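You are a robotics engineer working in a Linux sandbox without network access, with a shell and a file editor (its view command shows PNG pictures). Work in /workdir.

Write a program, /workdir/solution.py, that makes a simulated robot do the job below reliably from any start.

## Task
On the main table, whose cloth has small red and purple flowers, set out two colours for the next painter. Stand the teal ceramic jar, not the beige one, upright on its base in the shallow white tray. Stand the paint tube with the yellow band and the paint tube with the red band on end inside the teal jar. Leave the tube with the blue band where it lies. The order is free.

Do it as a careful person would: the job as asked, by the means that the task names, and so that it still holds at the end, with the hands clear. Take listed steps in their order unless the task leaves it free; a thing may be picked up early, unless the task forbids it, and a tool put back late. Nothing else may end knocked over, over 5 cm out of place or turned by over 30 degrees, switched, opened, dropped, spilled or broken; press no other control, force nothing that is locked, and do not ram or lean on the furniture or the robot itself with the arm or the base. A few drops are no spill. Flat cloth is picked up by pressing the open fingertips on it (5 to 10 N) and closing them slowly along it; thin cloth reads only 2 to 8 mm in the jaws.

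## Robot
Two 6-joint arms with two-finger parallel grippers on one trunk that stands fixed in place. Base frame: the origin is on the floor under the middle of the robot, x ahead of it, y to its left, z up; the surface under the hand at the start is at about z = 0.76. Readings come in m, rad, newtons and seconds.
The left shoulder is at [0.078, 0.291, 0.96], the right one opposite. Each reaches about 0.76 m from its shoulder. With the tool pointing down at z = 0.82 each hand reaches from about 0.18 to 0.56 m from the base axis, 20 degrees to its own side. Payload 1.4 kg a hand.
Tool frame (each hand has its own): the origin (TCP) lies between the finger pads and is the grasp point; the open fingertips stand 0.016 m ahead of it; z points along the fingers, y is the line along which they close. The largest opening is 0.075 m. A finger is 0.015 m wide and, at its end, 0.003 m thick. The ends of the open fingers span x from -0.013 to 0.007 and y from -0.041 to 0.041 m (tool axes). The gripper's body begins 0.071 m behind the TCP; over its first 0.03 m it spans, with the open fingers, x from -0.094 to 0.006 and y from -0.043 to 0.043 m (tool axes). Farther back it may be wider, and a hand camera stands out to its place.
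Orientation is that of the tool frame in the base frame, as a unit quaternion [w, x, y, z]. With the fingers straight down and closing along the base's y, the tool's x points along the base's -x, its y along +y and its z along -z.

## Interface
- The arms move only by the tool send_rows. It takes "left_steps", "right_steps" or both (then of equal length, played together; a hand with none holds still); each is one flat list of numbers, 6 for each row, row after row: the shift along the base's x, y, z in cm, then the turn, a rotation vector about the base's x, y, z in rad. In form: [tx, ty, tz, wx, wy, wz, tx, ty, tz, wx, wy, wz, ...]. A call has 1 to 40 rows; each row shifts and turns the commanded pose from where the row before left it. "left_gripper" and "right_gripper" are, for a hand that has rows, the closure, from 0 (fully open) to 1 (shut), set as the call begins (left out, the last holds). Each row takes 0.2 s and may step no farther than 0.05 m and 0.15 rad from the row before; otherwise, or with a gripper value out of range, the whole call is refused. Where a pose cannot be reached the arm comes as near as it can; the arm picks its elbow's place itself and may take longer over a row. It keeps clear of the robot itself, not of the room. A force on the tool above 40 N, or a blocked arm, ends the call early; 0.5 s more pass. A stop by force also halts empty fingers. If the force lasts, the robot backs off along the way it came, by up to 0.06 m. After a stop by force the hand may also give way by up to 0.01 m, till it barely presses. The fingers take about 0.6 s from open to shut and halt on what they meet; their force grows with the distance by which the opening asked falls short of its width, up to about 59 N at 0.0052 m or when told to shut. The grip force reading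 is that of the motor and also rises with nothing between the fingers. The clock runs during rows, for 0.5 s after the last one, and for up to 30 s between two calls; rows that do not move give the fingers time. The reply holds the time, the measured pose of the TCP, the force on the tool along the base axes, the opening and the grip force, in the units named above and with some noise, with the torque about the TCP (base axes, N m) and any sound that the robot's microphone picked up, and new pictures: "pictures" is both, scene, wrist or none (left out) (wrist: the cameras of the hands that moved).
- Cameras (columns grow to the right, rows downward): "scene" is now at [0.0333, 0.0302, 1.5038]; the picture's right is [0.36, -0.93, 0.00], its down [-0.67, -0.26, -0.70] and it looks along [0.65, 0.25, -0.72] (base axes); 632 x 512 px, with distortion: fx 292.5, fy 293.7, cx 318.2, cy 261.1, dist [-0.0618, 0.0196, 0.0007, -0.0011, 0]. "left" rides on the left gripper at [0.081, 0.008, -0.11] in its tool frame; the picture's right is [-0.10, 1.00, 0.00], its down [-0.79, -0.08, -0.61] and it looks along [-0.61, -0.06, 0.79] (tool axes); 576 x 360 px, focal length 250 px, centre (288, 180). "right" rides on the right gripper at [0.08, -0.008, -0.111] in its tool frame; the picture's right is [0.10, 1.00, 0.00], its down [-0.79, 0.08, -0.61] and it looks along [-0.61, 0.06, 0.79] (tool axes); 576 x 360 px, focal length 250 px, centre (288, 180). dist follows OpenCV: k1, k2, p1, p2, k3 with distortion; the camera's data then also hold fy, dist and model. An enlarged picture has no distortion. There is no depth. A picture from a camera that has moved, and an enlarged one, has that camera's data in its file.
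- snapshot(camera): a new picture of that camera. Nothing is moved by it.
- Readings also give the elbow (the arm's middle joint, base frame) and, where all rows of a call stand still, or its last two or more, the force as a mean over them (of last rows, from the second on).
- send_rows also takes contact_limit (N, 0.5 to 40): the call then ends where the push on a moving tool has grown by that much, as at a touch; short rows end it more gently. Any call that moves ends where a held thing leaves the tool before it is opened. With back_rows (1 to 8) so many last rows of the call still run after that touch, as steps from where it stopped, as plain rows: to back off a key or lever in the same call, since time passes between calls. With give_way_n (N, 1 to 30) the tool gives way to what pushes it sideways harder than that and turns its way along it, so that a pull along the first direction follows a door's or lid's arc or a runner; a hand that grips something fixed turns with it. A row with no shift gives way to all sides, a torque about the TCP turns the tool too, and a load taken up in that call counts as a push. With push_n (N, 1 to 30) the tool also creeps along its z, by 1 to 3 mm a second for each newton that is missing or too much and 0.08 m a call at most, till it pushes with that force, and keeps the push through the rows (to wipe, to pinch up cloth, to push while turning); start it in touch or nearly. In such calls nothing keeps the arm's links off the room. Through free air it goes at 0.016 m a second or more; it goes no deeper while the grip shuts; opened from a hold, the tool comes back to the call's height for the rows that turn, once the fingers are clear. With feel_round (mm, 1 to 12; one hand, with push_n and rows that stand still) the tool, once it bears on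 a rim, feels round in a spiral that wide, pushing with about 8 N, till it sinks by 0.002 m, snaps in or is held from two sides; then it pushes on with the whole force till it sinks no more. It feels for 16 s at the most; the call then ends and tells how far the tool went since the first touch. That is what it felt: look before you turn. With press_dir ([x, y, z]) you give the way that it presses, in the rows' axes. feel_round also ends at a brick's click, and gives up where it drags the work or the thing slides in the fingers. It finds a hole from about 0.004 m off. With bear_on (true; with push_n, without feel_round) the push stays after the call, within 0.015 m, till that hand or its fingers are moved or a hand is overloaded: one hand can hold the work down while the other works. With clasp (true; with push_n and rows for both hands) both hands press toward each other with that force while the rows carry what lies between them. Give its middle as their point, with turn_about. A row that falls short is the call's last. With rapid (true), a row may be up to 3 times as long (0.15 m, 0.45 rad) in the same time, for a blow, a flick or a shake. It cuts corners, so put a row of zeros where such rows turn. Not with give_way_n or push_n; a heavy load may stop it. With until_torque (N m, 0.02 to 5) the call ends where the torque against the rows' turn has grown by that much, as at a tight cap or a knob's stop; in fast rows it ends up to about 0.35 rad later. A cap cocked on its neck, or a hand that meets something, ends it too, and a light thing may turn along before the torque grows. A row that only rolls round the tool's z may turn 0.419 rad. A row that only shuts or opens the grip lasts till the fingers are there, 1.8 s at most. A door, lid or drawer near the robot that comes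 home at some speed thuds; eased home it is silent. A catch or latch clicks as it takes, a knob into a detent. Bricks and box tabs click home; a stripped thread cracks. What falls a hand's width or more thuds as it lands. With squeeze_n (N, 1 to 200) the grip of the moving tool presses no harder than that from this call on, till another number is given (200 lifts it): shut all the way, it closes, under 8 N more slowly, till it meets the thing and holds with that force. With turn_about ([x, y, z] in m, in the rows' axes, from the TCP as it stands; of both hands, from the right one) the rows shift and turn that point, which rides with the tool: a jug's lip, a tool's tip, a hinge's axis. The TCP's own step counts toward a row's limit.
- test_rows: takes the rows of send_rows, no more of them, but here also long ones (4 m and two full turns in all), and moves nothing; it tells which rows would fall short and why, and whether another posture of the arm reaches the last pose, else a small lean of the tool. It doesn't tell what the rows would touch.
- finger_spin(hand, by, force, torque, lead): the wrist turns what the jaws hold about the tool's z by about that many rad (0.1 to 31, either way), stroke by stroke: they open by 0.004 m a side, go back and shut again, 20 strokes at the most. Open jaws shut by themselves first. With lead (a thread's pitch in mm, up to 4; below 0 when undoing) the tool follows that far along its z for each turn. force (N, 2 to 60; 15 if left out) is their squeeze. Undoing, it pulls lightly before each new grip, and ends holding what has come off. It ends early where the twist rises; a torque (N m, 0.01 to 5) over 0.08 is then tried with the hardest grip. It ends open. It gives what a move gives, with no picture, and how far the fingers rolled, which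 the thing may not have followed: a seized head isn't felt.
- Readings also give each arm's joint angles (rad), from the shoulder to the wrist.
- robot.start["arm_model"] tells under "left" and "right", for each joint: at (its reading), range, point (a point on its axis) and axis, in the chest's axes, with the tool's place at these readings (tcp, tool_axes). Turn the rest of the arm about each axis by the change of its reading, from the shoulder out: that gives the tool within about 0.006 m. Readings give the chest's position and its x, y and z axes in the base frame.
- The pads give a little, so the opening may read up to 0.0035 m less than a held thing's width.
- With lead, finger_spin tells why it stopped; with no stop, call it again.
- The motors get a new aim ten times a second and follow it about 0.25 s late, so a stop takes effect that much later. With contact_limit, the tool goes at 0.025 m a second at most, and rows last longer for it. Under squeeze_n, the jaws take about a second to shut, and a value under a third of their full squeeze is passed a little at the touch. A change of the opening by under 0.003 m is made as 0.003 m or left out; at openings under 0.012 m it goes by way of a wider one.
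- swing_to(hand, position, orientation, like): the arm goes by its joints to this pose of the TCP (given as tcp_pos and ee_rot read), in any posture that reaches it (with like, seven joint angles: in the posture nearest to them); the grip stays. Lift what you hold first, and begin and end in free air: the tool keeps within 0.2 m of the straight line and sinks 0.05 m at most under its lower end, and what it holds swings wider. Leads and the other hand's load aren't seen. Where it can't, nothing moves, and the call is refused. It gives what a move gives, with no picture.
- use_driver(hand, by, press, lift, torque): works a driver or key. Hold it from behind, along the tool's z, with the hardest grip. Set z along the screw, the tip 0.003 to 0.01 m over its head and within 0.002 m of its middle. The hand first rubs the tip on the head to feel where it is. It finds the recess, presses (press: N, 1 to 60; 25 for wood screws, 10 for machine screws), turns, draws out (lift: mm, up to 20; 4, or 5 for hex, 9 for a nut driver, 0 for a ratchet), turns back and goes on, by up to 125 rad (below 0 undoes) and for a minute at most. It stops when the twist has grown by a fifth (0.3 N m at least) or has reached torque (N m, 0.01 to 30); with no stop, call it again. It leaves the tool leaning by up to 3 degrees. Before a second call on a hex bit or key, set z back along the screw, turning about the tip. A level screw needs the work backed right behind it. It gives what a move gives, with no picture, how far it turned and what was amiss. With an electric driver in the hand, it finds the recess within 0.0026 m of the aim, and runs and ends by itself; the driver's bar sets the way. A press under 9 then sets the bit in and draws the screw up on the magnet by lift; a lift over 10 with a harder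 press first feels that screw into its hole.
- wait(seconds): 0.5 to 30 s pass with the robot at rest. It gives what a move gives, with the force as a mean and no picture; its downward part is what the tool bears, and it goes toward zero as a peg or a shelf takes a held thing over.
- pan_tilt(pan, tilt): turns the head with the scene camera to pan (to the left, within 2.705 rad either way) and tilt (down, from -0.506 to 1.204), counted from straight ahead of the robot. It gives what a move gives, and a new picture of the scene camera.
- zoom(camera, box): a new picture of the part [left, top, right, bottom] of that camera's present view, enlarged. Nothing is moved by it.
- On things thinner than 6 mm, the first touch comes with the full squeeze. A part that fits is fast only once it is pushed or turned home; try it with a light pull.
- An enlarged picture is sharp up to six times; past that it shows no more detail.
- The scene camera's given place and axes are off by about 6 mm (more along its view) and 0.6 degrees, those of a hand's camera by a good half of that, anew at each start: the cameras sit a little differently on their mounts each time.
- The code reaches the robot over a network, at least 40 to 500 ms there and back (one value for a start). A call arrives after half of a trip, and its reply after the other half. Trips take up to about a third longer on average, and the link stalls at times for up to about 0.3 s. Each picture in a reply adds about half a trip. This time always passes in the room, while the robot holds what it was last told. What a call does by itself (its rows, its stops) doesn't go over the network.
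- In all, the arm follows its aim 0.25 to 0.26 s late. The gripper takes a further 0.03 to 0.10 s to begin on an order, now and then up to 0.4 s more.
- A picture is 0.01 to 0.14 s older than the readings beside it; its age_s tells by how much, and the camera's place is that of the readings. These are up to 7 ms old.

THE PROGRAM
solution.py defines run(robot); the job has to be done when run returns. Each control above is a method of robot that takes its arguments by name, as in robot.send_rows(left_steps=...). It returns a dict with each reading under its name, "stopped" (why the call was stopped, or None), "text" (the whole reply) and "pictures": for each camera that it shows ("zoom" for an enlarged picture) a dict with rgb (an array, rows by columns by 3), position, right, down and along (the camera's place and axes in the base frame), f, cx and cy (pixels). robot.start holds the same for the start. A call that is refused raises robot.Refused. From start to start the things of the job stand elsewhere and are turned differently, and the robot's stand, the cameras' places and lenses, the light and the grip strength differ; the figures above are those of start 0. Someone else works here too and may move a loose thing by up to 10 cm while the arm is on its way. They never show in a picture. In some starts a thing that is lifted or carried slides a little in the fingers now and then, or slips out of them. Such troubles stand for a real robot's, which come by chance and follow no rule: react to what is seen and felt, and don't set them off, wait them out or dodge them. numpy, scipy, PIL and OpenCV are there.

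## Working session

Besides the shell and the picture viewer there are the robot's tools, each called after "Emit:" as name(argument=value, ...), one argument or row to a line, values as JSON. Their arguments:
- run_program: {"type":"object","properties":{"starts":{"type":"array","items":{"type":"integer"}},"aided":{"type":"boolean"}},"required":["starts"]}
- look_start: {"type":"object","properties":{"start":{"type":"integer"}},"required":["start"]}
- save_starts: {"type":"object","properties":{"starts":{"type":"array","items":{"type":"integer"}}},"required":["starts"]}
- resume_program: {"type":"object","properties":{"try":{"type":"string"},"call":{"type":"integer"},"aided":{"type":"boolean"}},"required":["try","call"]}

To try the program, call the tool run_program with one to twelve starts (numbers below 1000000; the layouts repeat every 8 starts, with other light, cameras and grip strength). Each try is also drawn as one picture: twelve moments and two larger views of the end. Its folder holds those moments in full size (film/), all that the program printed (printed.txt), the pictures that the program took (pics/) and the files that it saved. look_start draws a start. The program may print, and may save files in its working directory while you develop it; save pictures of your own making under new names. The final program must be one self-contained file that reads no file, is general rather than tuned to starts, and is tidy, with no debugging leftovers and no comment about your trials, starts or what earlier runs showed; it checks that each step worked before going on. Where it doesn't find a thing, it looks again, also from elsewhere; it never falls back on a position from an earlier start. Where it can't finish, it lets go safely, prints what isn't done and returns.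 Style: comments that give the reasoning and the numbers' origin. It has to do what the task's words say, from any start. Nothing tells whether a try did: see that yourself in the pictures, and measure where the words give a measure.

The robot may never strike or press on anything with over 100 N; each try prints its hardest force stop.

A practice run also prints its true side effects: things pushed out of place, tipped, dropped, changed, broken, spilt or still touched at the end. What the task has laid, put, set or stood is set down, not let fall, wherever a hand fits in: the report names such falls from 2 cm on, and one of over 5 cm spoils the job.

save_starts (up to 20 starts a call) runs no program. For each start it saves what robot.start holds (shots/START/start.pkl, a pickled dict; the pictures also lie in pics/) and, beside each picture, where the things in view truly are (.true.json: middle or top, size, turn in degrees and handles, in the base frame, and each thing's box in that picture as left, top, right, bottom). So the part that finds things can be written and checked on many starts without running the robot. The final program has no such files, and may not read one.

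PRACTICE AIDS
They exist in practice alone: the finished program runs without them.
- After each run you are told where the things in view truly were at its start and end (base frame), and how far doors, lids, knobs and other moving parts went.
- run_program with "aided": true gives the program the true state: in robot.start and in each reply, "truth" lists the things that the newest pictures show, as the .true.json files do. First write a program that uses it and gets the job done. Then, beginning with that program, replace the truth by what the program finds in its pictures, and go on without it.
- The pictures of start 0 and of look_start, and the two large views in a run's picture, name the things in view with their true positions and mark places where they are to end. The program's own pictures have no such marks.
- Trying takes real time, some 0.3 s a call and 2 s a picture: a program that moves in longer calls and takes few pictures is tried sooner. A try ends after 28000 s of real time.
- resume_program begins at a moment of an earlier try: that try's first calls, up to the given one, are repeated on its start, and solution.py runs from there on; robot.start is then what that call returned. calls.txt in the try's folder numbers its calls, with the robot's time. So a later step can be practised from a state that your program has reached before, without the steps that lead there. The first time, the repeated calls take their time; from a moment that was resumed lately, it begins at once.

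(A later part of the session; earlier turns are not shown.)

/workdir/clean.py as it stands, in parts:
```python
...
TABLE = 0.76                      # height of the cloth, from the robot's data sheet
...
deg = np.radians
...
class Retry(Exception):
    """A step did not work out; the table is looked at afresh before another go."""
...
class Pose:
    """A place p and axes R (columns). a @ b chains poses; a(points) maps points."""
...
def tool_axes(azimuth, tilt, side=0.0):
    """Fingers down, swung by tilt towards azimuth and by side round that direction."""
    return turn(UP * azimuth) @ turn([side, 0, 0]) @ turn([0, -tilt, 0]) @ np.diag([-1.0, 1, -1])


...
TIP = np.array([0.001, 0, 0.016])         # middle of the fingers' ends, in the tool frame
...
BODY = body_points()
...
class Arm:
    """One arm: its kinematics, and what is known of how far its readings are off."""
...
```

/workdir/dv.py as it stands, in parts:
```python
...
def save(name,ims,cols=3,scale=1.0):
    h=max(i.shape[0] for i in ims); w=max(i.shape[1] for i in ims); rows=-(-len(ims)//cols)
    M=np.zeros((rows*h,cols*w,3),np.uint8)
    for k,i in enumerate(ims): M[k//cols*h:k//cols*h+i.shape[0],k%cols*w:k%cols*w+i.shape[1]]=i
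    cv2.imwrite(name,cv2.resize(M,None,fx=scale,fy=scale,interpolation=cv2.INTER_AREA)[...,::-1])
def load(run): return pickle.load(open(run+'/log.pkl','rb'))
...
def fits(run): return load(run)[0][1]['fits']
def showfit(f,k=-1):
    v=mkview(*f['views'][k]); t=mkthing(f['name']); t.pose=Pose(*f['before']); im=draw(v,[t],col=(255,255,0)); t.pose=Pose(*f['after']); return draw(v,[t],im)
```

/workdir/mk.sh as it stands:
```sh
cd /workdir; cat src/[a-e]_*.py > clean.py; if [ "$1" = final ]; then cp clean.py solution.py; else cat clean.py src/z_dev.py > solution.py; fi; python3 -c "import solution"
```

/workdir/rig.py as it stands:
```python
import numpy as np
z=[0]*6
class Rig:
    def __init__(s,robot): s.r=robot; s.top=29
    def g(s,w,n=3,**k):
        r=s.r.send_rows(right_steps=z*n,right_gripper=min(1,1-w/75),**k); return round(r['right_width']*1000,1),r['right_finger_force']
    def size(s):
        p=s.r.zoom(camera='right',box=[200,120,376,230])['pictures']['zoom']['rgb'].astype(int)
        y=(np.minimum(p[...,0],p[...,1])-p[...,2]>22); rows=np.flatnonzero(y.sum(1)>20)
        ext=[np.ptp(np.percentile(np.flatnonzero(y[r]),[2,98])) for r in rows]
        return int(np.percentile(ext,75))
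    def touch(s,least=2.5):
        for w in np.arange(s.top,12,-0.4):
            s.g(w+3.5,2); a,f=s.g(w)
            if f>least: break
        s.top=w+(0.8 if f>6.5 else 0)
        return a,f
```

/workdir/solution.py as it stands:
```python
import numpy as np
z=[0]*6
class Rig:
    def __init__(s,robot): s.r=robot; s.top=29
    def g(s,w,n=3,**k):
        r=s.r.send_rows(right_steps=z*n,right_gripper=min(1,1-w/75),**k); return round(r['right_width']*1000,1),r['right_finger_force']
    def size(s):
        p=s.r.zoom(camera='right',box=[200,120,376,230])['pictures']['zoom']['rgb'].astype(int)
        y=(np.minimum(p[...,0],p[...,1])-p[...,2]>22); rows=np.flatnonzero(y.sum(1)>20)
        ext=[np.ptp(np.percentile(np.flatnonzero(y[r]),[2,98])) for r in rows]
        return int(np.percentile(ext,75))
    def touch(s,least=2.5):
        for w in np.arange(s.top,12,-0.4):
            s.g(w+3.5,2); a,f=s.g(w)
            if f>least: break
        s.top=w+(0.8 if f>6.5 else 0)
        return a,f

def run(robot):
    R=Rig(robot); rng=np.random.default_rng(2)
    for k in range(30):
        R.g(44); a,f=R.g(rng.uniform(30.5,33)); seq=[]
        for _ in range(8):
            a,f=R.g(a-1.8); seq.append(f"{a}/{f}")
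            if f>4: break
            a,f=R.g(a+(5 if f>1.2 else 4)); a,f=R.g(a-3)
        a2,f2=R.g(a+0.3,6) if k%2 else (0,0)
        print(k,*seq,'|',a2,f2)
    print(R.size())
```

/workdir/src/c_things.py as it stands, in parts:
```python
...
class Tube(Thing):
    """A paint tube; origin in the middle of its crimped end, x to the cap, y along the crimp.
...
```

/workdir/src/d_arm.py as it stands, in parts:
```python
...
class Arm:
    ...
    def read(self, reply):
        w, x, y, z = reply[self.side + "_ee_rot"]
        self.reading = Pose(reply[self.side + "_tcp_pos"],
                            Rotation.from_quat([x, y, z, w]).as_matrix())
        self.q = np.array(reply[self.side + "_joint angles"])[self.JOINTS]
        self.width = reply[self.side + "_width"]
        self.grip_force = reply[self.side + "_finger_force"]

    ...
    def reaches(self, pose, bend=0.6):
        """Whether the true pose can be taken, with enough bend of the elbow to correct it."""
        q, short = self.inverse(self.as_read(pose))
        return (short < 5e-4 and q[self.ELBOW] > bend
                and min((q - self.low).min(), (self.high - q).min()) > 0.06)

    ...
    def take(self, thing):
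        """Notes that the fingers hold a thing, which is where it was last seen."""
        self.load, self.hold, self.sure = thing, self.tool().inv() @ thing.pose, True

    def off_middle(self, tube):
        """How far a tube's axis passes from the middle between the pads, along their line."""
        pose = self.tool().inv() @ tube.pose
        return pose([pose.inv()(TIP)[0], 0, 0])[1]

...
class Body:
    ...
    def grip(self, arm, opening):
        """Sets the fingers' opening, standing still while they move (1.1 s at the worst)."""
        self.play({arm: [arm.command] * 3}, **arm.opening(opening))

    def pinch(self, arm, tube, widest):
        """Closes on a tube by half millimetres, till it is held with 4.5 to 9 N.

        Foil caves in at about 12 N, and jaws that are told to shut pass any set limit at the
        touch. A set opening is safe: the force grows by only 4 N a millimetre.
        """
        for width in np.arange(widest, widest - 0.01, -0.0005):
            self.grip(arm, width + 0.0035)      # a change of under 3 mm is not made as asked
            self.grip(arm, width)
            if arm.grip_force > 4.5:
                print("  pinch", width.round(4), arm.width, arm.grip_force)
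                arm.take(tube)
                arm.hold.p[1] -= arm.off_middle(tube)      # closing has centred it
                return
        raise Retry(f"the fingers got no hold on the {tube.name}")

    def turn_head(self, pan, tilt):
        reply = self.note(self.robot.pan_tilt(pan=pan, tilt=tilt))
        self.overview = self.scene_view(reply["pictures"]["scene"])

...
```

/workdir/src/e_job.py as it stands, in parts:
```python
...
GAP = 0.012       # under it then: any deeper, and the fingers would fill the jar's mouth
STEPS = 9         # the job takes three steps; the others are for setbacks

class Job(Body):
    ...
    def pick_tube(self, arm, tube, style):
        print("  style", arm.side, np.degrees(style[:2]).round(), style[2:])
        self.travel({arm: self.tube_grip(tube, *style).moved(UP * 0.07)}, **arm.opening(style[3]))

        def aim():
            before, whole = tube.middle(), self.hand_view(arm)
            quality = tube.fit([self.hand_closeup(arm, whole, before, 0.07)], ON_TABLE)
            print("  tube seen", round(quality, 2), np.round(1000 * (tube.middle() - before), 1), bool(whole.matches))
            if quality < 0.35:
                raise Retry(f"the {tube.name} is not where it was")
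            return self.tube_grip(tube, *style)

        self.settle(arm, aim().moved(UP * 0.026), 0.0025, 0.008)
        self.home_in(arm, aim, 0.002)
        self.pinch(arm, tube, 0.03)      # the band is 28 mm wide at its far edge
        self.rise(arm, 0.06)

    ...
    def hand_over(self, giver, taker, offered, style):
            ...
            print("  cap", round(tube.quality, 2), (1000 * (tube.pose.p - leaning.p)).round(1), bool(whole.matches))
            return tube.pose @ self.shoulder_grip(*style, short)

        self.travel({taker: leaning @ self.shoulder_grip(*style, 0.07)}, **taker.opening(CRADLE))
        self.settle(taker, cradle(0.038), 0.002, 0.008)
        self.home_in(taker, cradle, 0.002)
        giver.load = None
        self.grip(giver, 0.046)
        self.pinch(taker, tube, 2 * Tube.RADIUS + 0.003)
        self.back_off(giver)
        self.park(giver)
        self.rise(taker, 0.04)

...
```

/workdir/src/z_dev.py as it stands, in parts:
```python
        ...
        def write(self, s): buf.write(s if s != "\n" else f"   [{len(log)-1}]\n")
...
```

```bash
cd /workdir && python3 -c "
import pickle,numpy as np,glob
D=np.array(pickle.load(open(sorted(glob.glob('runs/066*/**/D.pkl',recursive=True))[0],'rb')))
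o,m=D[:,0],D[:,1]
print(sorted([(round(o[k]-m[k-1],2),round(m[k]-m[k-1])) for k in range(120,180) if 1.3<abs(o[k]-m[k-1])<2.3],key=lambda t:abs(t[0])))
" | sed 's/np.float64//g'
cat rig.py - > solution.py <<'EOF'

def run(robot):
    R=Rig(robot)
    def scan(tag):
        out=[]
        for d in (1.5,1.6,1.7,1.8,1.9,2.0,2.1,2.2):
            a,f=R.g(38); b,f=R.g(a-d); out.append(f"{d}:{a}>{b}")
        print(tag,*out)
    scan('fresh')
    a,f=R.g(31); a,f=R.g(a-2.3); print(a,f); a,f=R.g(a+4); a,f=R.g(a-3); a,f=R.g(a-2.1); print(a,f)
    scan('after')
EOF
```

```text
[((-1.31), 0), ((-1.36), 0), ((-1.37), 0), ((-1.38), 0), ((1.39), 0), ((1.44), 0), ((-1.47), 0), ((1.48), 0), ((1.49), 0), ((1.54), 0), ((-1.55), 0), ((1.71), 0), ((1.74), 0), ((-1.75), 0), ((-1.81), -3), ((1.93), 3), ((2.01), 3), ((-2.05), -3), ((-2.12), -3), ((2.13), 3), ((2.14), 3), ((-2.17), -3), ((-2.18), -3), ((-2.25), -3), ((2.25), 3)]
```

Emit:
resume_program(
  try="047_start14",
  call=62,
)

```text
start 14: the program ran to its end; ended at 155 s after 37 calls; force stops 0; side effects: none; picture: runs/068_start14/film.png
truly, at the start (base frame, m): brush jar middle [0.78, 0.16, 0.825], turned 90.0 degrees; white paint tray top [0.58, 0.16, 0.763], turned 90.0 degrees; lemon yellow paint tube middle [0.518, -0.05, 0.771], turned -174.0 degrees; cadmium red paint tube middle [0.518, -0.1, 0.771], turned 178.0 degrees; ultramarine paint tube middle [0.518, -0.149, 0.771], turned 170.0 degrees; drawing pencil middle [0.52, -0.34, 0.764], turned 110.0 degrees; paint tray middle [0.58, 0.16, 0.772], turned 90.0 degrees
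truly, at the end (base frame, m): brush jar middle [0.59, 0.158, 0.829], turned 85.0 degrees; white paint tray top [0.58, 0.16, 0.763], turned 90.0 degrees; lemon yellow paint tube middle [0.518, -0.049, 0.772], turned -174.0 degrees; brush jar top [0.59, 0.158, 0.768], turned 85.0 degrees; cadmium red paint tube middle [0.518, -0.1, 0.771], turned 178.0 degrees; ultramarine paint tube middle [0.518, -0.149, 0.771], turned 170.0 degrees; silk flower sprig middle [0.72, -0.05, 0.78], turned 100.0 degrees; paint tray middle [0.58, 0.16, 0.772], turned 90.0 degrees; red ink pad middle [0.74, -0.28, 0.767], turned 90.0 degrees; price card middle [0.68, -0.44, 0.76], turned 90.0 degrees; sold stamp middle [0.88, -0.3, 0.796], turned 90.0 degrees
fresh 1.5:38.0>38.0 1.6:38.0>38.0 1.7:38.0>38.0 1.8:38.0>38.0 1.9:38.0>35.0 2.0:38.0>35.0 2.1:38.0>35.0 2.2:38.0>35.0
28.1 0.1
27.2 6.2
after 1.5:38.2>38.2 1.6:38.2>38.2 1.7:38.2>38.2 1.8:38.2>38.2 1.9:38.2>35.2 2.0:38.2>35.2 2.1:38.2>35.2 2.2:38.2>35.2
```

```bash
cd /workdir && cat rig.py - > solution.py <<'EOF'

def run(robot):
    R=Rig(robot); rng=np.random.default_rng(2)
    for k in range(36):
        R.g(44); a,f=R.g(rng.uniform(30.5,33)); seq=[]
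        for _ in range(8):
            a,f=R.g(a-2.0); seq.append(f"{a}/{f}")
            if f>4: break
            a,f=R.g(a+(5 if f>1.2 else 4)); a,f=R.g(a-3)
        if k%4==0:
            r=robot.send_rows(right_steps=z*8); seq.append(f"held {r['right_width']*1000:.1f}/{r['right_finger_force']}")
        print(*seq,end=' | ')
    print(R.size())
EOF
```

```text
(no output)
```

Emit:
resume_program(
  try="047_start14",
  call=62,
)

```text
start 14: the program ran to its end; ended at 495 s after 292 calls; force stops 0; side effects: table tube is still touched; picture: runs/069_start14/film.png
truly, at the start (base frame, m): brush jar middle [0.78, 0.16, 0.825], turned 90.0 degrees; white paint tray top [0.58, 0.16, 0.763], turned 90.0 degrees; lemon yellow paint tube middle [0.518, -0.05, 0.771], turned -174.0 degrees; cadmium red paint tube middle [0.518, -0.1, 0.771], turned 178.0 degrees; ultramarine paint tube middle [0.518, -0.149, 0.771], turned 170.0 degrees; drawing pencil middle [0.52, -0.34, 0.764], turned 110.0 degrees; paint tray middle [0.58, 0.16, 0.772], turned 90.0 degrees
truly, at the end (base frame, m): brush jar middle [0.59, 0.158, 0.829], turned 85.0 degrees; white paint tray top [0.58, 0.16, 0.763], turned 90.0 degrees; lemon yellow paint tube middle [0.516, -0.051, 0.772], turned -174.0 degrees; brush jar top [0.59, 0.158, 0.768], turned 85.0 degrees; cadmium red paint tube middle [0.518, -0.1, 0.771], turned 178.0 degrees; ultramarine paint tube middle [0.518, -0.149, 0.771], turned 170.0 degrees; silk flower sprig middle [0.72, -0.05, 0.78], turned 100.0 degrees; paint tray middle [0.58, 0.16, 0.772], turned 90.0 degrees; red ink pad middle [0.74, -0.28, 0.767], turned 90.0 degrees; price card middle [0.68, -0.44, 0.76], turned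 90.0 degrees; sold stamp middle [0.88, -0.3, 0.796], turned 90.0 degrees
28.0/0.5 27.2/6.5 held 27.2/5.9 | 28.2/0.2 27.2/6.7 | 29.2/0.1 27.7/2.8 27.4/4.2 | 27.7/1.3 27.4/3.6 27.4/5.8 | 29.4/0.1 27.8/1.9 27.5/4.4 held 27.5/4.2 | 29.5/0.1 27.8/1.6 27.6/3.8 27.5/5.0 | 28.6/0.0 27.4/5.6 | 27.8/2.3 27.5/4.3 | 28.6/0.1 27.5/5.4 held 27.5/5.1 | 29.5/0.1 27.8/1.8 27.5/4.6 | 28.6/0.0 27.5/5.4 | 27.8/1.6 27.6/4.8 | 28.6/0.0 27.5/5.2 held 27.5/5.3 | 29.5/0.0 27.8/2.1 27.5/4.5 | 28.6/0.0 27.5/5.3 | 29.5/0.0 27.8/2.2 27.6/4.1 | 29.6/0.0 27.8/1.8 27.6/4.1 held 27.6/4.2 | 29.6/0.1 27.8/1.9 27.6/3.8 27.5/5.2 | 28.6/0.0 27.4/5.7 | 28.4/0.1 27.4/5.6 | 28.4/0.1 27.4/6.0 held 27.4/5.9 | 28.4/0.0 27.4/6.0 | 29.4/0.1 27.8/1.7 27.6/4.7 | 29.6/0.1 27.8/1.4 27.6/4.3 | 28.6/0.0 27.5/5.9 held 27.5/5.8 | 29.5/0.0 27.8/1.9 27.6/4.0 27.5/4.8 | 28.6/0.0 27.5/5.6 | 29.5/0.1 27.8/2.5 27.6/4.4 | 27.8/2.2 27.6/4.2 held 27.6/4.9 | 27.8/1.9 27.6/4.4 | 27.8/0.9 27.4/7.8 | 29.3/0.1 27.7/3.1 27.5/4.5 | 29.5/0.2 27.8/2.2 27.6/4.4 held 27.6/4.9 | 29.6/0.1 27.8/2.1 27.6/4.0 27.5/5.1 | 29.5/0.1 27.8/1.7 27.6/4.0 27.5/5.1 | 28.6/0.1 27.5/5.9 | 164
```

```bash
cd /workdir && python3 - <<'EOF'
import re
p='src/d_arm.py'; s=open(p).read()
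a=s.index('    def pinch(self'); b=s.index('    def turn_head')
s=s[:a]+'''    def pinch(self, arm, tube, width):
        """Closes on a tube of about that width till it is held with 4 to 8 N; it caves in at 12.

        The fingers move by whole millimetres, three at the least, and each past the touch adds
        3.5 N. Where they touch and end short of their order they take three more, whatever limit
        is set on the squeeze. So each try ends with a least step, of which only 2 mm are ordered.
        """
        for _ in range(6):
            self.grip(arm, width + 0.006)
            self.grip(arm, width + 0.003)
            self.grip(arm, arm.width - 0.002)
            print("  pinch", arm.width, arm.grip_force)
            if arm.grip_force > 4:
                arm.take(tube)
                arm.hold.p[1] -= arm.off_middle(tube)      # closing has centred it
                return
            width = arm.width - (0.001 if arm.grip_force > 0.6 else 0.002)
        raise Retry(f"the fingers got no hold on the {tube.name}")

'''+s[b:]
open(p,'w').write(s)
p='src/e_job.py'; s=open(p).read()
s=s.replace("self.pinch(arm, tube, 0.03)      # the band is 28 mm wide at its far edge","self.pinch(arm, tube, 0.0285)      # the band is 28 mm wide at its far edge")
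s=s.replace("self.pinch(taker, tube, 2 * Tube.RADIUS + 0.003)","self.pinch(taker, tube, 2 * Tube.RADIUS + 0.002)")
s=s.replace("STEPS = 9 ","STEPS = 14")
open(p,'w').write(s)
EOF
bash mk.sh
```

```text
(no output)
```

Emit:
run_program(
  starts=[8,14,3,13,15,16],
)

```text
start 8: the program ran to its end; ended at 541 s after 338 calls; force stops 0; side effects: none; picture: runs/070_start8/film.png
truly, at the start (base frame, m): brush jar middle [0.78, 0.16, 0.825], turned 90.0 degrees; white paint tray top [0.58, 0.16, 0.763], turned 90.0 degrees; lemon yellow paint tube middle [0.518, -0.05, 0.771], turned -174.0 degrees; brush jar top [0.78, 0.16, 0.764], turned 90.0 degrees; cadmium red paint tube middle [0.518, -0.1, 0.771], turned 178.0 degrees; ultramarine paint tube middle [0.518, -0.15, 0.771], turned 170.0 degrees; paint tray middle [0.58, 0.16, 0.772], turned 90.0 degrees; drawing pencil middle [0.52, -0.34, 0.764], turned 110.0 degrees
truly, at the end (base frame, m): brush jar middle [0.589, 0.16, 0.829], turned 78.0 degrees; white paint tray top [0.58, 0.16, 0.763], turned 90.0 degrees; lemon yellow paint tube middle [0.591, 0.17, 0.812], turned 89.0 degrees; cadmium red paint tube middle [0.588, 0.155, 0.817], turned 85.0 degrees; drawing pencil middle [0.52, -0.34, 0.764], turned 110.0 degrees; paper sign middle [0.54, -0.64, 0.76], its own corners [[0.658, -0.501, 0.76], [0.448, -0.483, 0.76], [0.422, -0.779, 0.76], [0.632, -0.797, 0.76]], 100% lying open
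Setback: the fingers got no hold on the red tube   [227]
Done: the teal jar stands in the tray, with both tubes in it.   [337]

start 14: the program ran to its end; ended at 397 s after 261 calls; force stops 0; side effects: none; picture: runs/070_start14/film.png
truly, at the start (base frame, m): brush jar middle [0.78, 0.16, 0.825], turned 90.0 degrees; white paint tray top [0.58, 0.16, 0.763], turned 90.0 degrees; lemon yellow paint tube middle [0.518, -0.05, 0.771], turned -174.0 degrees; cadmium red paint tube middle [0.518, -0.1, 0.771], turned 178.0 degrees; ultramarine paint tube middle [0.518, -0.149, 0.771], turned 170.0 degrees; drawing pencil middle [0.52, -0.34, 0.764], turned 110.0 degrees; paint tray middle [0.58, 0.16, 0.772], turned 90.0 degrees
truly, at the end (base frame, m): brush jar middle [0.587, 0.159, 0.829], turned 84.0 degrees; white paint tray top [0.58, 0.16, 0.763], turned 90.0 degrees; lemon yellow paint tube middle [0.587, 0.169, 0.812], turned 86.0 degrees; cadmium red paint tube middle [0.587, 0.153, 0.817], turned 86.0 degrees; drawing pencil middle [0.52, -0.34, 0.764], turned 110.0 degrees; paper sign middle [0.54, -0.64, 0.76], its own corners [[0.658, -0.501, 0.76], [0.449, -0.483, 0.76], [0.423, -0.779, 0.76], [0.632, -0.797, 0.76]], 100% lying open
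Done: the teal jar stands in the tray, with both tubes in it.   [260]

start 3: the program ran to its end; ended at 455 s after 288 calls; force stops 0; side effects: none; picture: runs/070_start3/film.png
truly, at the start (base frame, m): brush jar middle [0.78, 0.16, 0.825], turned 90.0 degrees; white paint tray top [0.58, 0.16, 0.763], turned 90.0 degrees; lemon yellow paint tube middle [0.518, -0.05, 0.771], turned -174.0 degrees; cadmium red paint tube middle [0.518, -0.1, 0.771], turned 178.0 degrees; ultramarine paint tube middle [0.518, -0.149, 0.771], turned 170.0 degrees; paint tray middle [0.58, 0.16, 0.772], turned 90.0 degrees; drawing pencil middle [0.52, -0.34, 0.764], turned 110.0 degrees
truly, at the end (base frame, m): brush jar middle [0.585, 0.159, 0.829], turned 74.0 degrees; white paint tray top [0.58, 0.16, 0.763], turned 90.0 degrees; lemon yellow paint tube middle [0.596, 0.169, 0.815], turned 68.0 degrees; cadmium red paint tube middle [0.588, 0.154, 0.818], turned 70.0 degrees; drawing pencil middle [0.52, -0.34, 0.764], turned 110.0 degrees; paper sign middle [0.54, -0.64, 0.76], its own corners [[0.658, -0.501, 0.76], [0.449, -0.483, 0.76], [0.423, -0.779, 0.76], [0.632, -0.797, 0.76]], 100% lying open
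Done: the teal jar stands in the tray, with both tubes in it.   [287]

start 13: the program ran to its end; ended at 111 s after 91 calls; force stops 0; side effects: none; picture: runs/070_start13/film.png
truly, at the start (base frame, m): brush jar middle [0.78, 0.21, 0.825], turned 90.0 degrees; white paint tray top [0.58, 0.21, 0.763], turned 90.0 degrees; lemon yellow paint tube middle [0.518, 0.0, 0.771], turned -174.0 degrees; cadmium red paint tube middle [0.518, -0.05, 0.771], turned 178.0 degrees; ultramarine paint tube middle [0.518, -0.1, 0.771], turned 170.0 degrees; paint tray middle [0.58, 0.21, 0.772], turned 90.0 degrees; drawing pencil middle [0.52, -0.29, 0.764], turned 110.0 degrees
truly, at the end (base frame, m): brush jar middle [0.832, 0.264, 0.825], turned 91.0 degrees; white paint tray top [0.58, 0.21, 0.763], turned 90.0 degrees; lemon yellow paint tube middle [0.518, 0.0, 0.771], turned -174.0 degrees; brush jar top [0.832, 0.264, 0.764], turned 91.0 degrees; cadmium red paint tube middle [0.518, -0.05, 0.771], turned 178.0 degrees; drawing pencil middle [0.52, -0.29, 0.764], turned 110.0 degrees; paper sign middle [0.54, -0.59, 0.76], its own corners [[0.658, -0.451, 0.76], [0.448, -0.433, 0.76], [0.422, -0.729, 0.76], [0.632, -0.747, 0.76]], 100% lying open
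Setback: the jar is not where it was   [25]
Setback: the jar is out of reach   [31]
Setback: the jar is out of reach   [36]
Setback: the jar is out of reach   [41]
Setback: the jar is out of reach   [46]
Setback: the jar is out of reach   [51]
Setback: the jar is out of reach   [56]
Setback: the jar is out of reach   [61]
Setback: the jar is out of reach   [66]
Setback: the jar is out of reach   [71]
Setback: the jar is out of reach   [76]
Setback: the jar is out of reach   [81]
Setback: the jar is out of reach   [86]
Setback: the jar is out of reach   [91]
Not done   [91]

start 15: the program ran to its end; ended at 432 s after 263 calls; force stops 0; side effects: none; picture: runs/070_start15/film.png
truly, at the start (base frame, m): brush jar middle [0.78, 0.16, 0.825], turned 90.0 degrees; white paint tray top [0.58, 0.16, 0.763], turned 90.0 degrees; lemon yellow paint tube middle [0.518, -0.05, 0.771], turned -174.0 degrees; brush jar top [0.78, 0.16, 0.764], turned 90.0 degrees; cadmium red paint tube middle [0.518, -0.1, 0.771], turned 178.0 degrees; ultramarine paint tube middle [0.518, -0.149, 0.771], turned 170.0 degrees; paint tray middle [0.58, 0.16, 0.772], turned 90.0 degrees; drawing pencil middle [0.52, -0.34, 0.764], turned 110.0 degrees
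truly, at the end (base frame, m): brush jar middle [0.595, 0.16, 0.829], turned 90.0 degrees; white paint tray top [0.58, 0.16, 0.763], turned 90.0 degrees; lemon yellow paint tube middle [0.621, 0.16, 0.82], turned 29.0 degrees; brush jar top [0.595, 0.16, 0.768], turned 90.0 degrees; cadmium red paint tube middle [0.598, 0.151, 0.819], turned 74.0 degrees; drawing pencil middle [0.52, -0.34, 0.764], turned 110.0 degrees; paper sign middle [0.54, -0.64, 0.76], its own corners [[0.658, -0.501, 0.76], [0.449, -0.483, 0.76], [0.423, -0.779, 0.76], [0.632, -0.797, 0.76]], 100% lying open
Done: the teal jar stands in the tray, with both tubes in it.   [262]

start 16: the program ran to its end; ended at 423 s after 236 calls; force stops 0; side effects: none; picture: runs/070_start16/film.png
truly, at the start (base frame, m): brush jar middle [0.78, 0.16, 0.825], turned 90.0 degrees; white paint tray top [0.58, 0.16, 0.763], turned 90.0 degrees; lemon yellow paint tube middle [0.518, -0.05, 0.771], turned -174.0 degrees; brush jar top [0.78, 0.16, 0.764], turned 90.0 degrees; cadmium red paint tube middle [0.518, -0.1, 0.771], turned 178.0 degrees; paint tray middle [0.58, 0.16, 0.772], turned 90.0 degrees; ultramarine paint tube middle [0.518, -0.149, 0.771], turned 170.0 degrees; drawing pencil middle [0.52, -0.34, 0.764], turned 110.0 degrees
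truly, at the end (base frame, m): brush jar middle [0.593, 0.169, 0.829], turned 92.0 degrees; white paint tray top [0.58, 0.16, 0.763], turned 90.0 degrees; lemon yellow paint tube middle [0.592, 0.179, 0.812], turned 87.0 degrees; cadmium red paint tube middle [0.594, 0.163, 0.817], turned 87.0 degrees; drawing pencil middle [0.52, -0.34, 0.764], turned 110.0 degrees; paper sign middle [0.54, -0.64, 0.76], its own corners [[0.658, -0.501, 0.76], [0.449, -0.483, 0.76], [0.423, -0.779, 0.76], [0.632, -0.797, 0.76]], 100% lying open
Done: the teal jar stands in the tray, with both tubes in it.   [235]
```

```bash
cd /workdir && ls runs | tail -8 && grep -h "pinch\|Setback" runs/070_start8/out.txt | tr '\n' ';' | cut -c1-1500; echo; sed -n 1,12p runs/070_start13/out.txt | cut -c1-220; echo; grep -h "pinch" runs/070_start{14,3,15,16}/out.txt | awk '{printf "%s/%s ", $2*1000,$3}'
```

```text
068_start14
069_start14
070_start13
070_start14
070_start15
070_start16
070_start3
070_start8
  pinch 0.0288 0.0   [69];  pinch 0.0275 3.2   [72];  pinch 0.0272 5.1   [75];  pinch 0.0243 0.4   [108];  pinch 0.0227 3.2   [111];  pinch 0.025 0.2   [114];  pinch 0.023 0.3   [117];  pinch 0.0221 6.9   [120];  pinch 0.0282 0.1   [170];  pinch 0.0272 6.3   [173];  pinch 0.0246 0.7   [212];  pinch 0.0237 0.1   [215];  pinch 0.0218 0.9   [218];  pinch 0.0208 0.3   [221];  pinch 0.0189 1.2   [224];  pinch 0.0182 1.1   [227];Setback: the fingers got no hold on the red tube   [227];  pinch 0.0285 0.1   [254];  pinch 0.0272 4.7   [257];  pinch 0.0246 0.5   [287];  pinch 0.0227 1.1   [290];  pinch 0.025 0.3   [293];  pinch 0.023 0.3   [296];  pinch 0.0221 6.1   [299];

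  route left 0 [0.1 0.1 0.1]   [0]
  route right 0 [0.1 0.1 0.1]   [1]
  survey tea [795. 197. 826.] -0 0.62; whi [587. 197. 772.] 89 0.49; yel [518. -13. 769.] -176 0.89; red [517. -63. 769.] 177 0.96; blu [ 516. -112.  769.] 169 0.98;   [7]
  route left 0 [0.1 0.1 0.1]   [7]
  route right 0 [0.1 0.1 0.1]   [7]
  route left 0 [0.1 0.1 0.1]   [11]
  route right 0 [0.1 0.1 0.1]   [11]
  mount left [ 4.4  0.  -0.7]   [15]
  mount right [-4.4  2.4  3.2]   [15]
  survey tea [771. 191. 826.] 11 0.82; whi [573. 193. 772.] 89 0.96; yel [505. -14. 769.] -175 0.98; red [504. -62. 769.] 177 0.98; blu [ 504. -111.  769.] 170 0.95;   [15]
  scene [-0.1  0.3] 1.0165 4   [15]
  route left 0 [0.1 0.1 0.1]   [15]

29/0.1 27.5/2.5 27.4/5.0 24.1/0.2 22.6/2.7 22.3/4.6 28.2/0.1 27.2/5.7 24/0.1 22.6/2.9 22.3/4.2 29/0.0 27.5/3.0 27.2/4.3 24.5/0.0 22.9/1.7 22.5/3.7 22.3/4.0 22.1/4.7 28.3/0.0 27.2/5.8 23.9/0.2 22.7/3.2 22.5/5.1 29.1/0.1 27.5/3.1 27.2/3.8 27.2/4.2 24.3/0.2 22.7/1.6 25/0.2 23/0.6 22.1/6.2 28.2/0.1 27.5/5.6 24/0.4 22.4/3.3 22.4/4.0 22.4/4.1 28.9/0.0 27.4/2.9 27.4/5.6 24.1/0.1 22.6/1.5 22.6/5.1 28.5/0.0 27.4/5.0 23.7/0.5 22.2/3.9 22.2/4.9 
```

View /workdir/runs/070_start15/film.png

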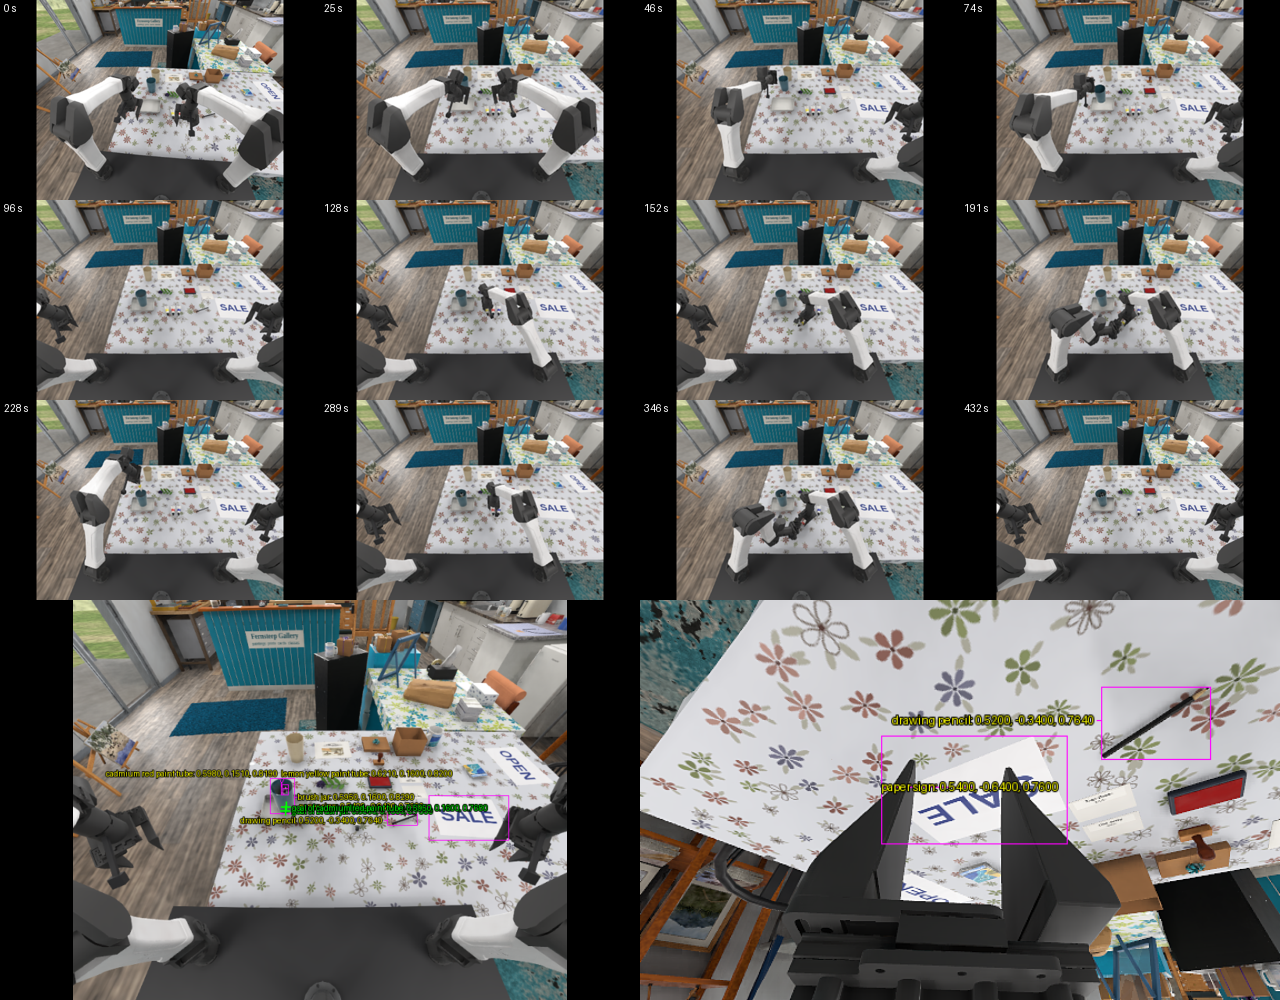

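```bash
cd /workdir && python3 -c "
from dv import *
L=load('runs/070_start8')
for i in list(range(104,121))+list(range(208,228)):
    n,kw,r=L[i]
    if n=='send_rows': print(i,[(k,round(75*(1-v),2)) for k,v in kw.items() if 'gripper' in k],r['left_width'],r['left_finger_force'],r['t'],r['stopped'])
"; grep -n "\[1[89][0-9]\]\|\[2[0-3][0-9]\]" runs/070_start8/out.txt | cut -c1-200 | grep -v "route\|pinch" | head -30
```

```text
105 [('right_gripper', 46.0)] 0.0333 0.0 166.6 None
106 [('left_gripper', 30.0)] 0.0301 0.1 167.8 None
107 [('left_gripper', 27.0)] 0.0272 0.4 169.1 None
108 [('left_gripper', 25.2)] 0.0243 0.4 170.3 None
109 [('left_gripper', 28.3)] 0.0282 0.2 171.8 None
110 [('left_gripper', 25.3)] 0.0253 0.2 173.1 None
111 [('left_gripper', 23.3)] 0.0227 3.2 174.3 None
112 [('left_gripper', 27.7)] 0.0278 0.3 175.6 None
113 [('left_gripper', 24.7)] 0.025 0.0 176.8 None
114 [('left_gripper', 23.0)] 0.025 0.2 178.1 None
115 [('left_gripper', 29.0)] 0.0288 0.1 179.6 None
116 [('left_gripper', 26.0)] 0.0259 0.2 180.8 None
117 [('left_gripper', 23.9)] 0.023 0.3 182.1 None
118 [('left_gripper', 27.0)] 0.0269 0.1 183.5 None
119 [('left_gripper', 24.0)] 0.024 0.1 184.8 None
120 [('left_gripper', 22.0)] 0.0221 6.9 185.9 stopped in row 3 (left hand): the held thing left the tool; the commanded pose is now the measured one
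209 [('right_gripper', 46.0)] 0.0333 0.0 326.6 None
210 [('left_gripper', 30.0)] 0.0304 0.7 327.9 None
211 [('left_gripper', 27.0)] 0.0275 0.1 329.1 None
212 [('left_gripper', 25.5)] 0.0246 0.7 330.4 None
213 [('left_gripper', 29.6)] 0.0294 0.1 331.8 None
214 [('left_gripper', 26.6)] 0.0266 0.1 333.1 None
215 [('left_gripper', 24.6)] 0.0237 0.1 334.3 None
216 [('left_gripper', 27.7)] 0.0275 0.4 335.6 None
217 [('left_gripper', 24.7)] 0.0246 0.2 336.8 None
218 [('left_gripper', 22.6)] 0.0218 0.9 338.1 None
219 [('left_gripper', 26.8)] 0.0266 0.3 339.6 None
220 [('left_gripper', 23.8)] 0.0237 0.1 340.8 None
221 [('left_gripper', 21.7)] 0.0208 0.3 342.1 None
222 [('left_gripper', 24.8)] 0.025 0.0 343.5 None
223 [('left_gripper', 21.8)] 0.0218 0.5 344.8 None
224 [('left_gripper', 19.8)] 0.0189 1.2 346.0 None
225 [('left_gripper', 23.9)] 0.024 0.0 347.5 None
226 [('left_gripper', 20.9)] 0.0211 0.0 348.7 None
227 [('left_gripper', 19.1)] 0.0182 1.1 350.0 None
100:  in air 0.85 2 [ 0.  -0.1 -0. ] [-0.3  0.   0.2] True 0.0272 5.8 0.4   [185]
101:  foot [-0.7  1.6  1.6]   [185]
102:  in air 0.88 2 [ 0.4 -0.2  0.7] [-0.5 -0.9 -0.1] True 0.0272 6.0 0.5   [189]
103:  foot [-0.3 -0.6  0.9]   [189]
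105:  cap 0.58 [-0.3 -4.6 -3.4] True   [192]
106:  cap 0.54 [-0.9 -3.  -2.8] True   [198]
107:  off [-24.5  20.2  14.6]   [198]
108:  cap 0.0 [0. 0. 0.] True   [203]
109:  off [ 1.6 -2.6 -2.5]   [203]
110:  cap 0.0 [0. 0. 0.] True   [208]
111:  off [ 0.2 -0.6 -1. ]   [208]
118:Setback: the fingers got no hold on the red tube   [227]
119:  recover left None 0.0182 [0.3648 0.018  0.8049]   [228]
120:  recover right None 0.0454 [ 0.385  -0.0081  0.7973]   [228]
123:  survey tea [601. 160. 828.] -21 0.65; whi [586. 162. 772.] 90 0.85; red [398. -21. 769.] 135 0.95; blu [ 523. -145.  769.] 170 0.96;   [237]
```

```bash
cd /workdir && python3 -c "
from dv import *
F=[f for f in fits('runs/070_start8') if 184<f['call']<210]
print([(f['call'],f['by'],round(f['q'],2)) for f in F])
ims=[showfit(f) for f in F if f['by']=='cradle']+[showfit(F[1],0),showfit(F[1],1)]
save('v.png',ims,3,0.7)
L=load('runs/070_start8')
for i in range(184,210):
    n,kw,r=L[i]
    if n=='send_rows': print(i,list(kw)[0][:5],r['right_width'],r['right_finger_force'],r['t'],r['stopped'],end=' | ')
"
```

```text
[(185, 'see_held_tube', np.float64(0.85)), (189, 'see_held_tube', np.float64(0.88)), (192, 'cradle', np.float64(0.58)), (198, 'cradle', np.float64(0.54)), (203, 'cradle', 0.0), (208, 'cradle', 0.0)]
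186 right 0.0272 6.0 299.9 None | 190 left_ 0.0272 6.2 309.4 None | 193 left_ 0.0272 5.7 312.4 None | 194 left_ 0.0272 6.1 313.5 None | 195 left_ 0.0272 5.9 314.6 None | 196 left_ 0.0272 6.0 315.6 None | 199 left_ 0.0266 2.0 318.6 None | 200 left_ 0.0266 2.2 319.6 None | 201 left_ 0.0266 2.0 320.7 None | 204 left_ 0.0266 2.3 322.4 None | 205 left_ 0.0266 1.7 323.4 None | 206 left_ 0.0266 2.0 324.5 None | 209 right 0.0454 0.0 326.6 None | 
```

View /workdir/v.png

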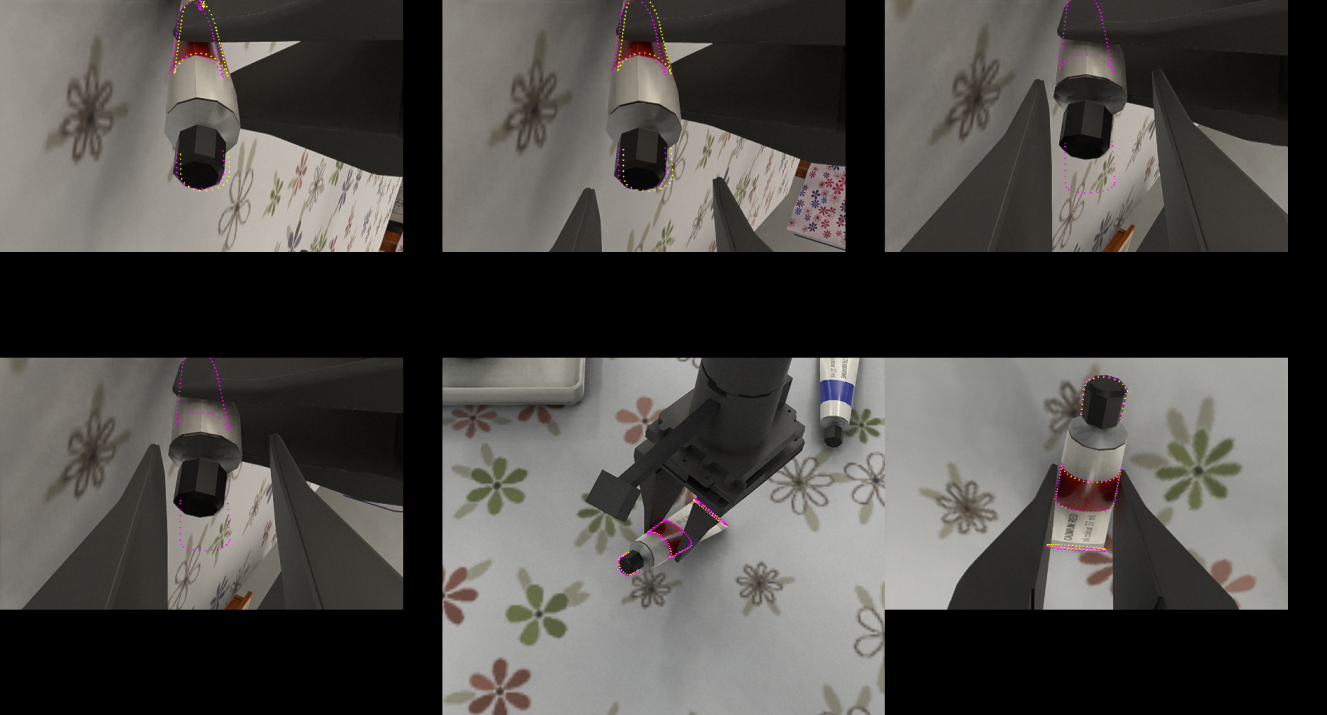

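```bash
cd /workdir && cat exp1.py | head -40; python3 -c "
from dv import *
L=load('runs/070_start13')
a=Arm(L[0][2],'left'); print(a.points[0],a.points[1],a.low,a.high)
for h in (0.122,0.11,0.095,0.08):
  r=np.interp(h,(0,0.131),(0.0355,0.043)); front=np.sqrt(r*r-0.035**2); row=[]
  for tilt in (70,75,80,85,90):
    R=tool_axes(0,deg(tilt)); best=[]
    for bend in (0.62,0.5):
      D=0.72
      while a.reaches(Pose([a.points[0][0]+D-front,a.points[0][1],TABLE+h]-R@TIP,R),bend): D+=0.002
      best.append(round(D,3))
    row.append((tilt,*best,round((Pose([0,0,h]-R@TIP,R)(BODY))[:,2].min(),3)))
  print(h,*row)
" | sed 's/np.float64//g'; grep -n "jar\|survey" runs/070_start13/out.txt | sed -n 3,10p | cut -c1-160
```

```text
class Exp(Job):
    def work(self):
        self.calibrate()
        arm = self.arms[1]
        for k, s in enumerate((0.008, 0.008, 0.004, 0.014, 0.008, 0.002)):
            self.park()
            self.survey(self.table_views())
            tube = self.tubes[k % 2]
            def grip():
                R = tool_axes(bearing(-tube.pose.R[:, 0]), deg(24))
                drop = -((finger_points(0.046) - [0, 0, TIP[2]]) @ R[2]).min()
                bite = (0.0045 - drop) / -R[2, 2]
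                return Pose(tube.pose([s, 0, 0]) - R @ [0, 0, TIP[2] - bite], R)
            self.travel({arm: grip().moved(UP * 0.07)}, **arm.opening(0.048))
            for height in (0.026, 0.0, 0.0):
                before, whole = tube.middle(), self.hand_view(arm)
                quality = tube.fit([self.hand_closeup(arm, whole, before, 0.07)], ON_TABLE)
                miss = self.settle(arm, grip().moved(UP * height), 0.002, step=0.008)
            self.grip(arm, 0, SQUEEZE)
            g = arm.tool()
            def tell(w):
                r = self.robot.snapshot(camera="right")
                t = [t for t in r["truth"] if tube.colour in t["name"]]
                print(w, arm.width, arm.grip_force, [(x.get("centre"), x.get("tilt")) for x in t])
            tell(f"s {s} miss {miss:.4f}")
            self.line(arm, g.moved([-0.03, 0, 0.06]), 0.01); tell("6")
            self.line(arm, g.moved([-0.05, 0, 0.12]), 0.01); self.note(self.robot.wait(seconds=2)); tell("12")
            self.line(arm, g.moved([-0.05, 0, 0.10]), 0.01)
            self.line(arm, g.moved([-0.02, 0, 0.05]), 0.01)
            self.settle(arm, g.moved([0, 0, 0.002]), 0.003, 0.008)
            self.grip(arm, 0.046)
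            self.rise(arm, 0.06)

def run(robot):
    Exp(robot).work()
[0.0601 0.3    0.9192] [0.0782 0.2914 0.9601] [-2.5831 -1.5359  0.4    -1.5359  0.0349 -2.0595] [3.0194 2.0595 3.0543 1.5359 3.1067 2.0595]
0.122 (70, 0.774, 0.78, (0.072)) (75, 0.786, 0.792, (0.06)) (80, 0.796, 0.802, (0.049)) (85, 0.804, 0.808, (0.038)) (90, 0.808, 0.812, (0.028))
0.11 (70, 0.774, 0.78, (0.06)) (75, 0.786, 0.792, (0.048)) (80, 0.796, 0.8, (0.037)) (85, 0.802, 0.806, (0.026)) (90, 0.806, 0.81, (0.016))
0.095 (70, 0.774, 0.78, (0.045)) (75, 0.786, 0.79, (0.033)) (80, 0.794, 0.798, (0.022)) (85, 0.8, 0.804, (0.011)) (90, 0.802, 0.806, (0.001))
0.08 (70, 0.772, 0.778, (0.03)) (75, 0.784, 0.788, (0.018)) (80, 0.792, 0.796, (0.007)) (85, 0.796, 0.802, (-0.004)) (90, 0.798, 0.804, (-0.014))
14:  survey tea [771. 191. 826.] 49 0.82; whi [573. 193. 772.] 89 0.91; yel [504. -14. 769.] -175 0.97; red [504. -62. 769.] 177 0.97; blu [ 503. -111.  769.] 1
17:  jar seen 0.88 [-4.7 -3.8  4.7] False 1.48   [23]
19:  jar seen 0.51 [ 23.3 -37.1 -13.1] False 0.572   [25]
20:Setback: the jar is not where it was   [25]
24:  survey tea [823. 243. 826.] 3 0.80; whi [573. 193. 772.] 89 0.90; yel [504. -14. 769.] -175 0.97; red [504. -62. 769.] 177 0.97; blu [ 503. -111.  769.] 16
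25:Setback: the jar is out of reach   [31]
28:  survey tea [823. 243. 826.] 23 0.80; whi [573. 193. 772.] 89 0.89; yel [504. -14. 769.] -175 0.97; red [504. -62. 769.] 177 0.97; blu [ 503. -111.  769.] 1
29:Setback: the jar is out of reach   [36]
```

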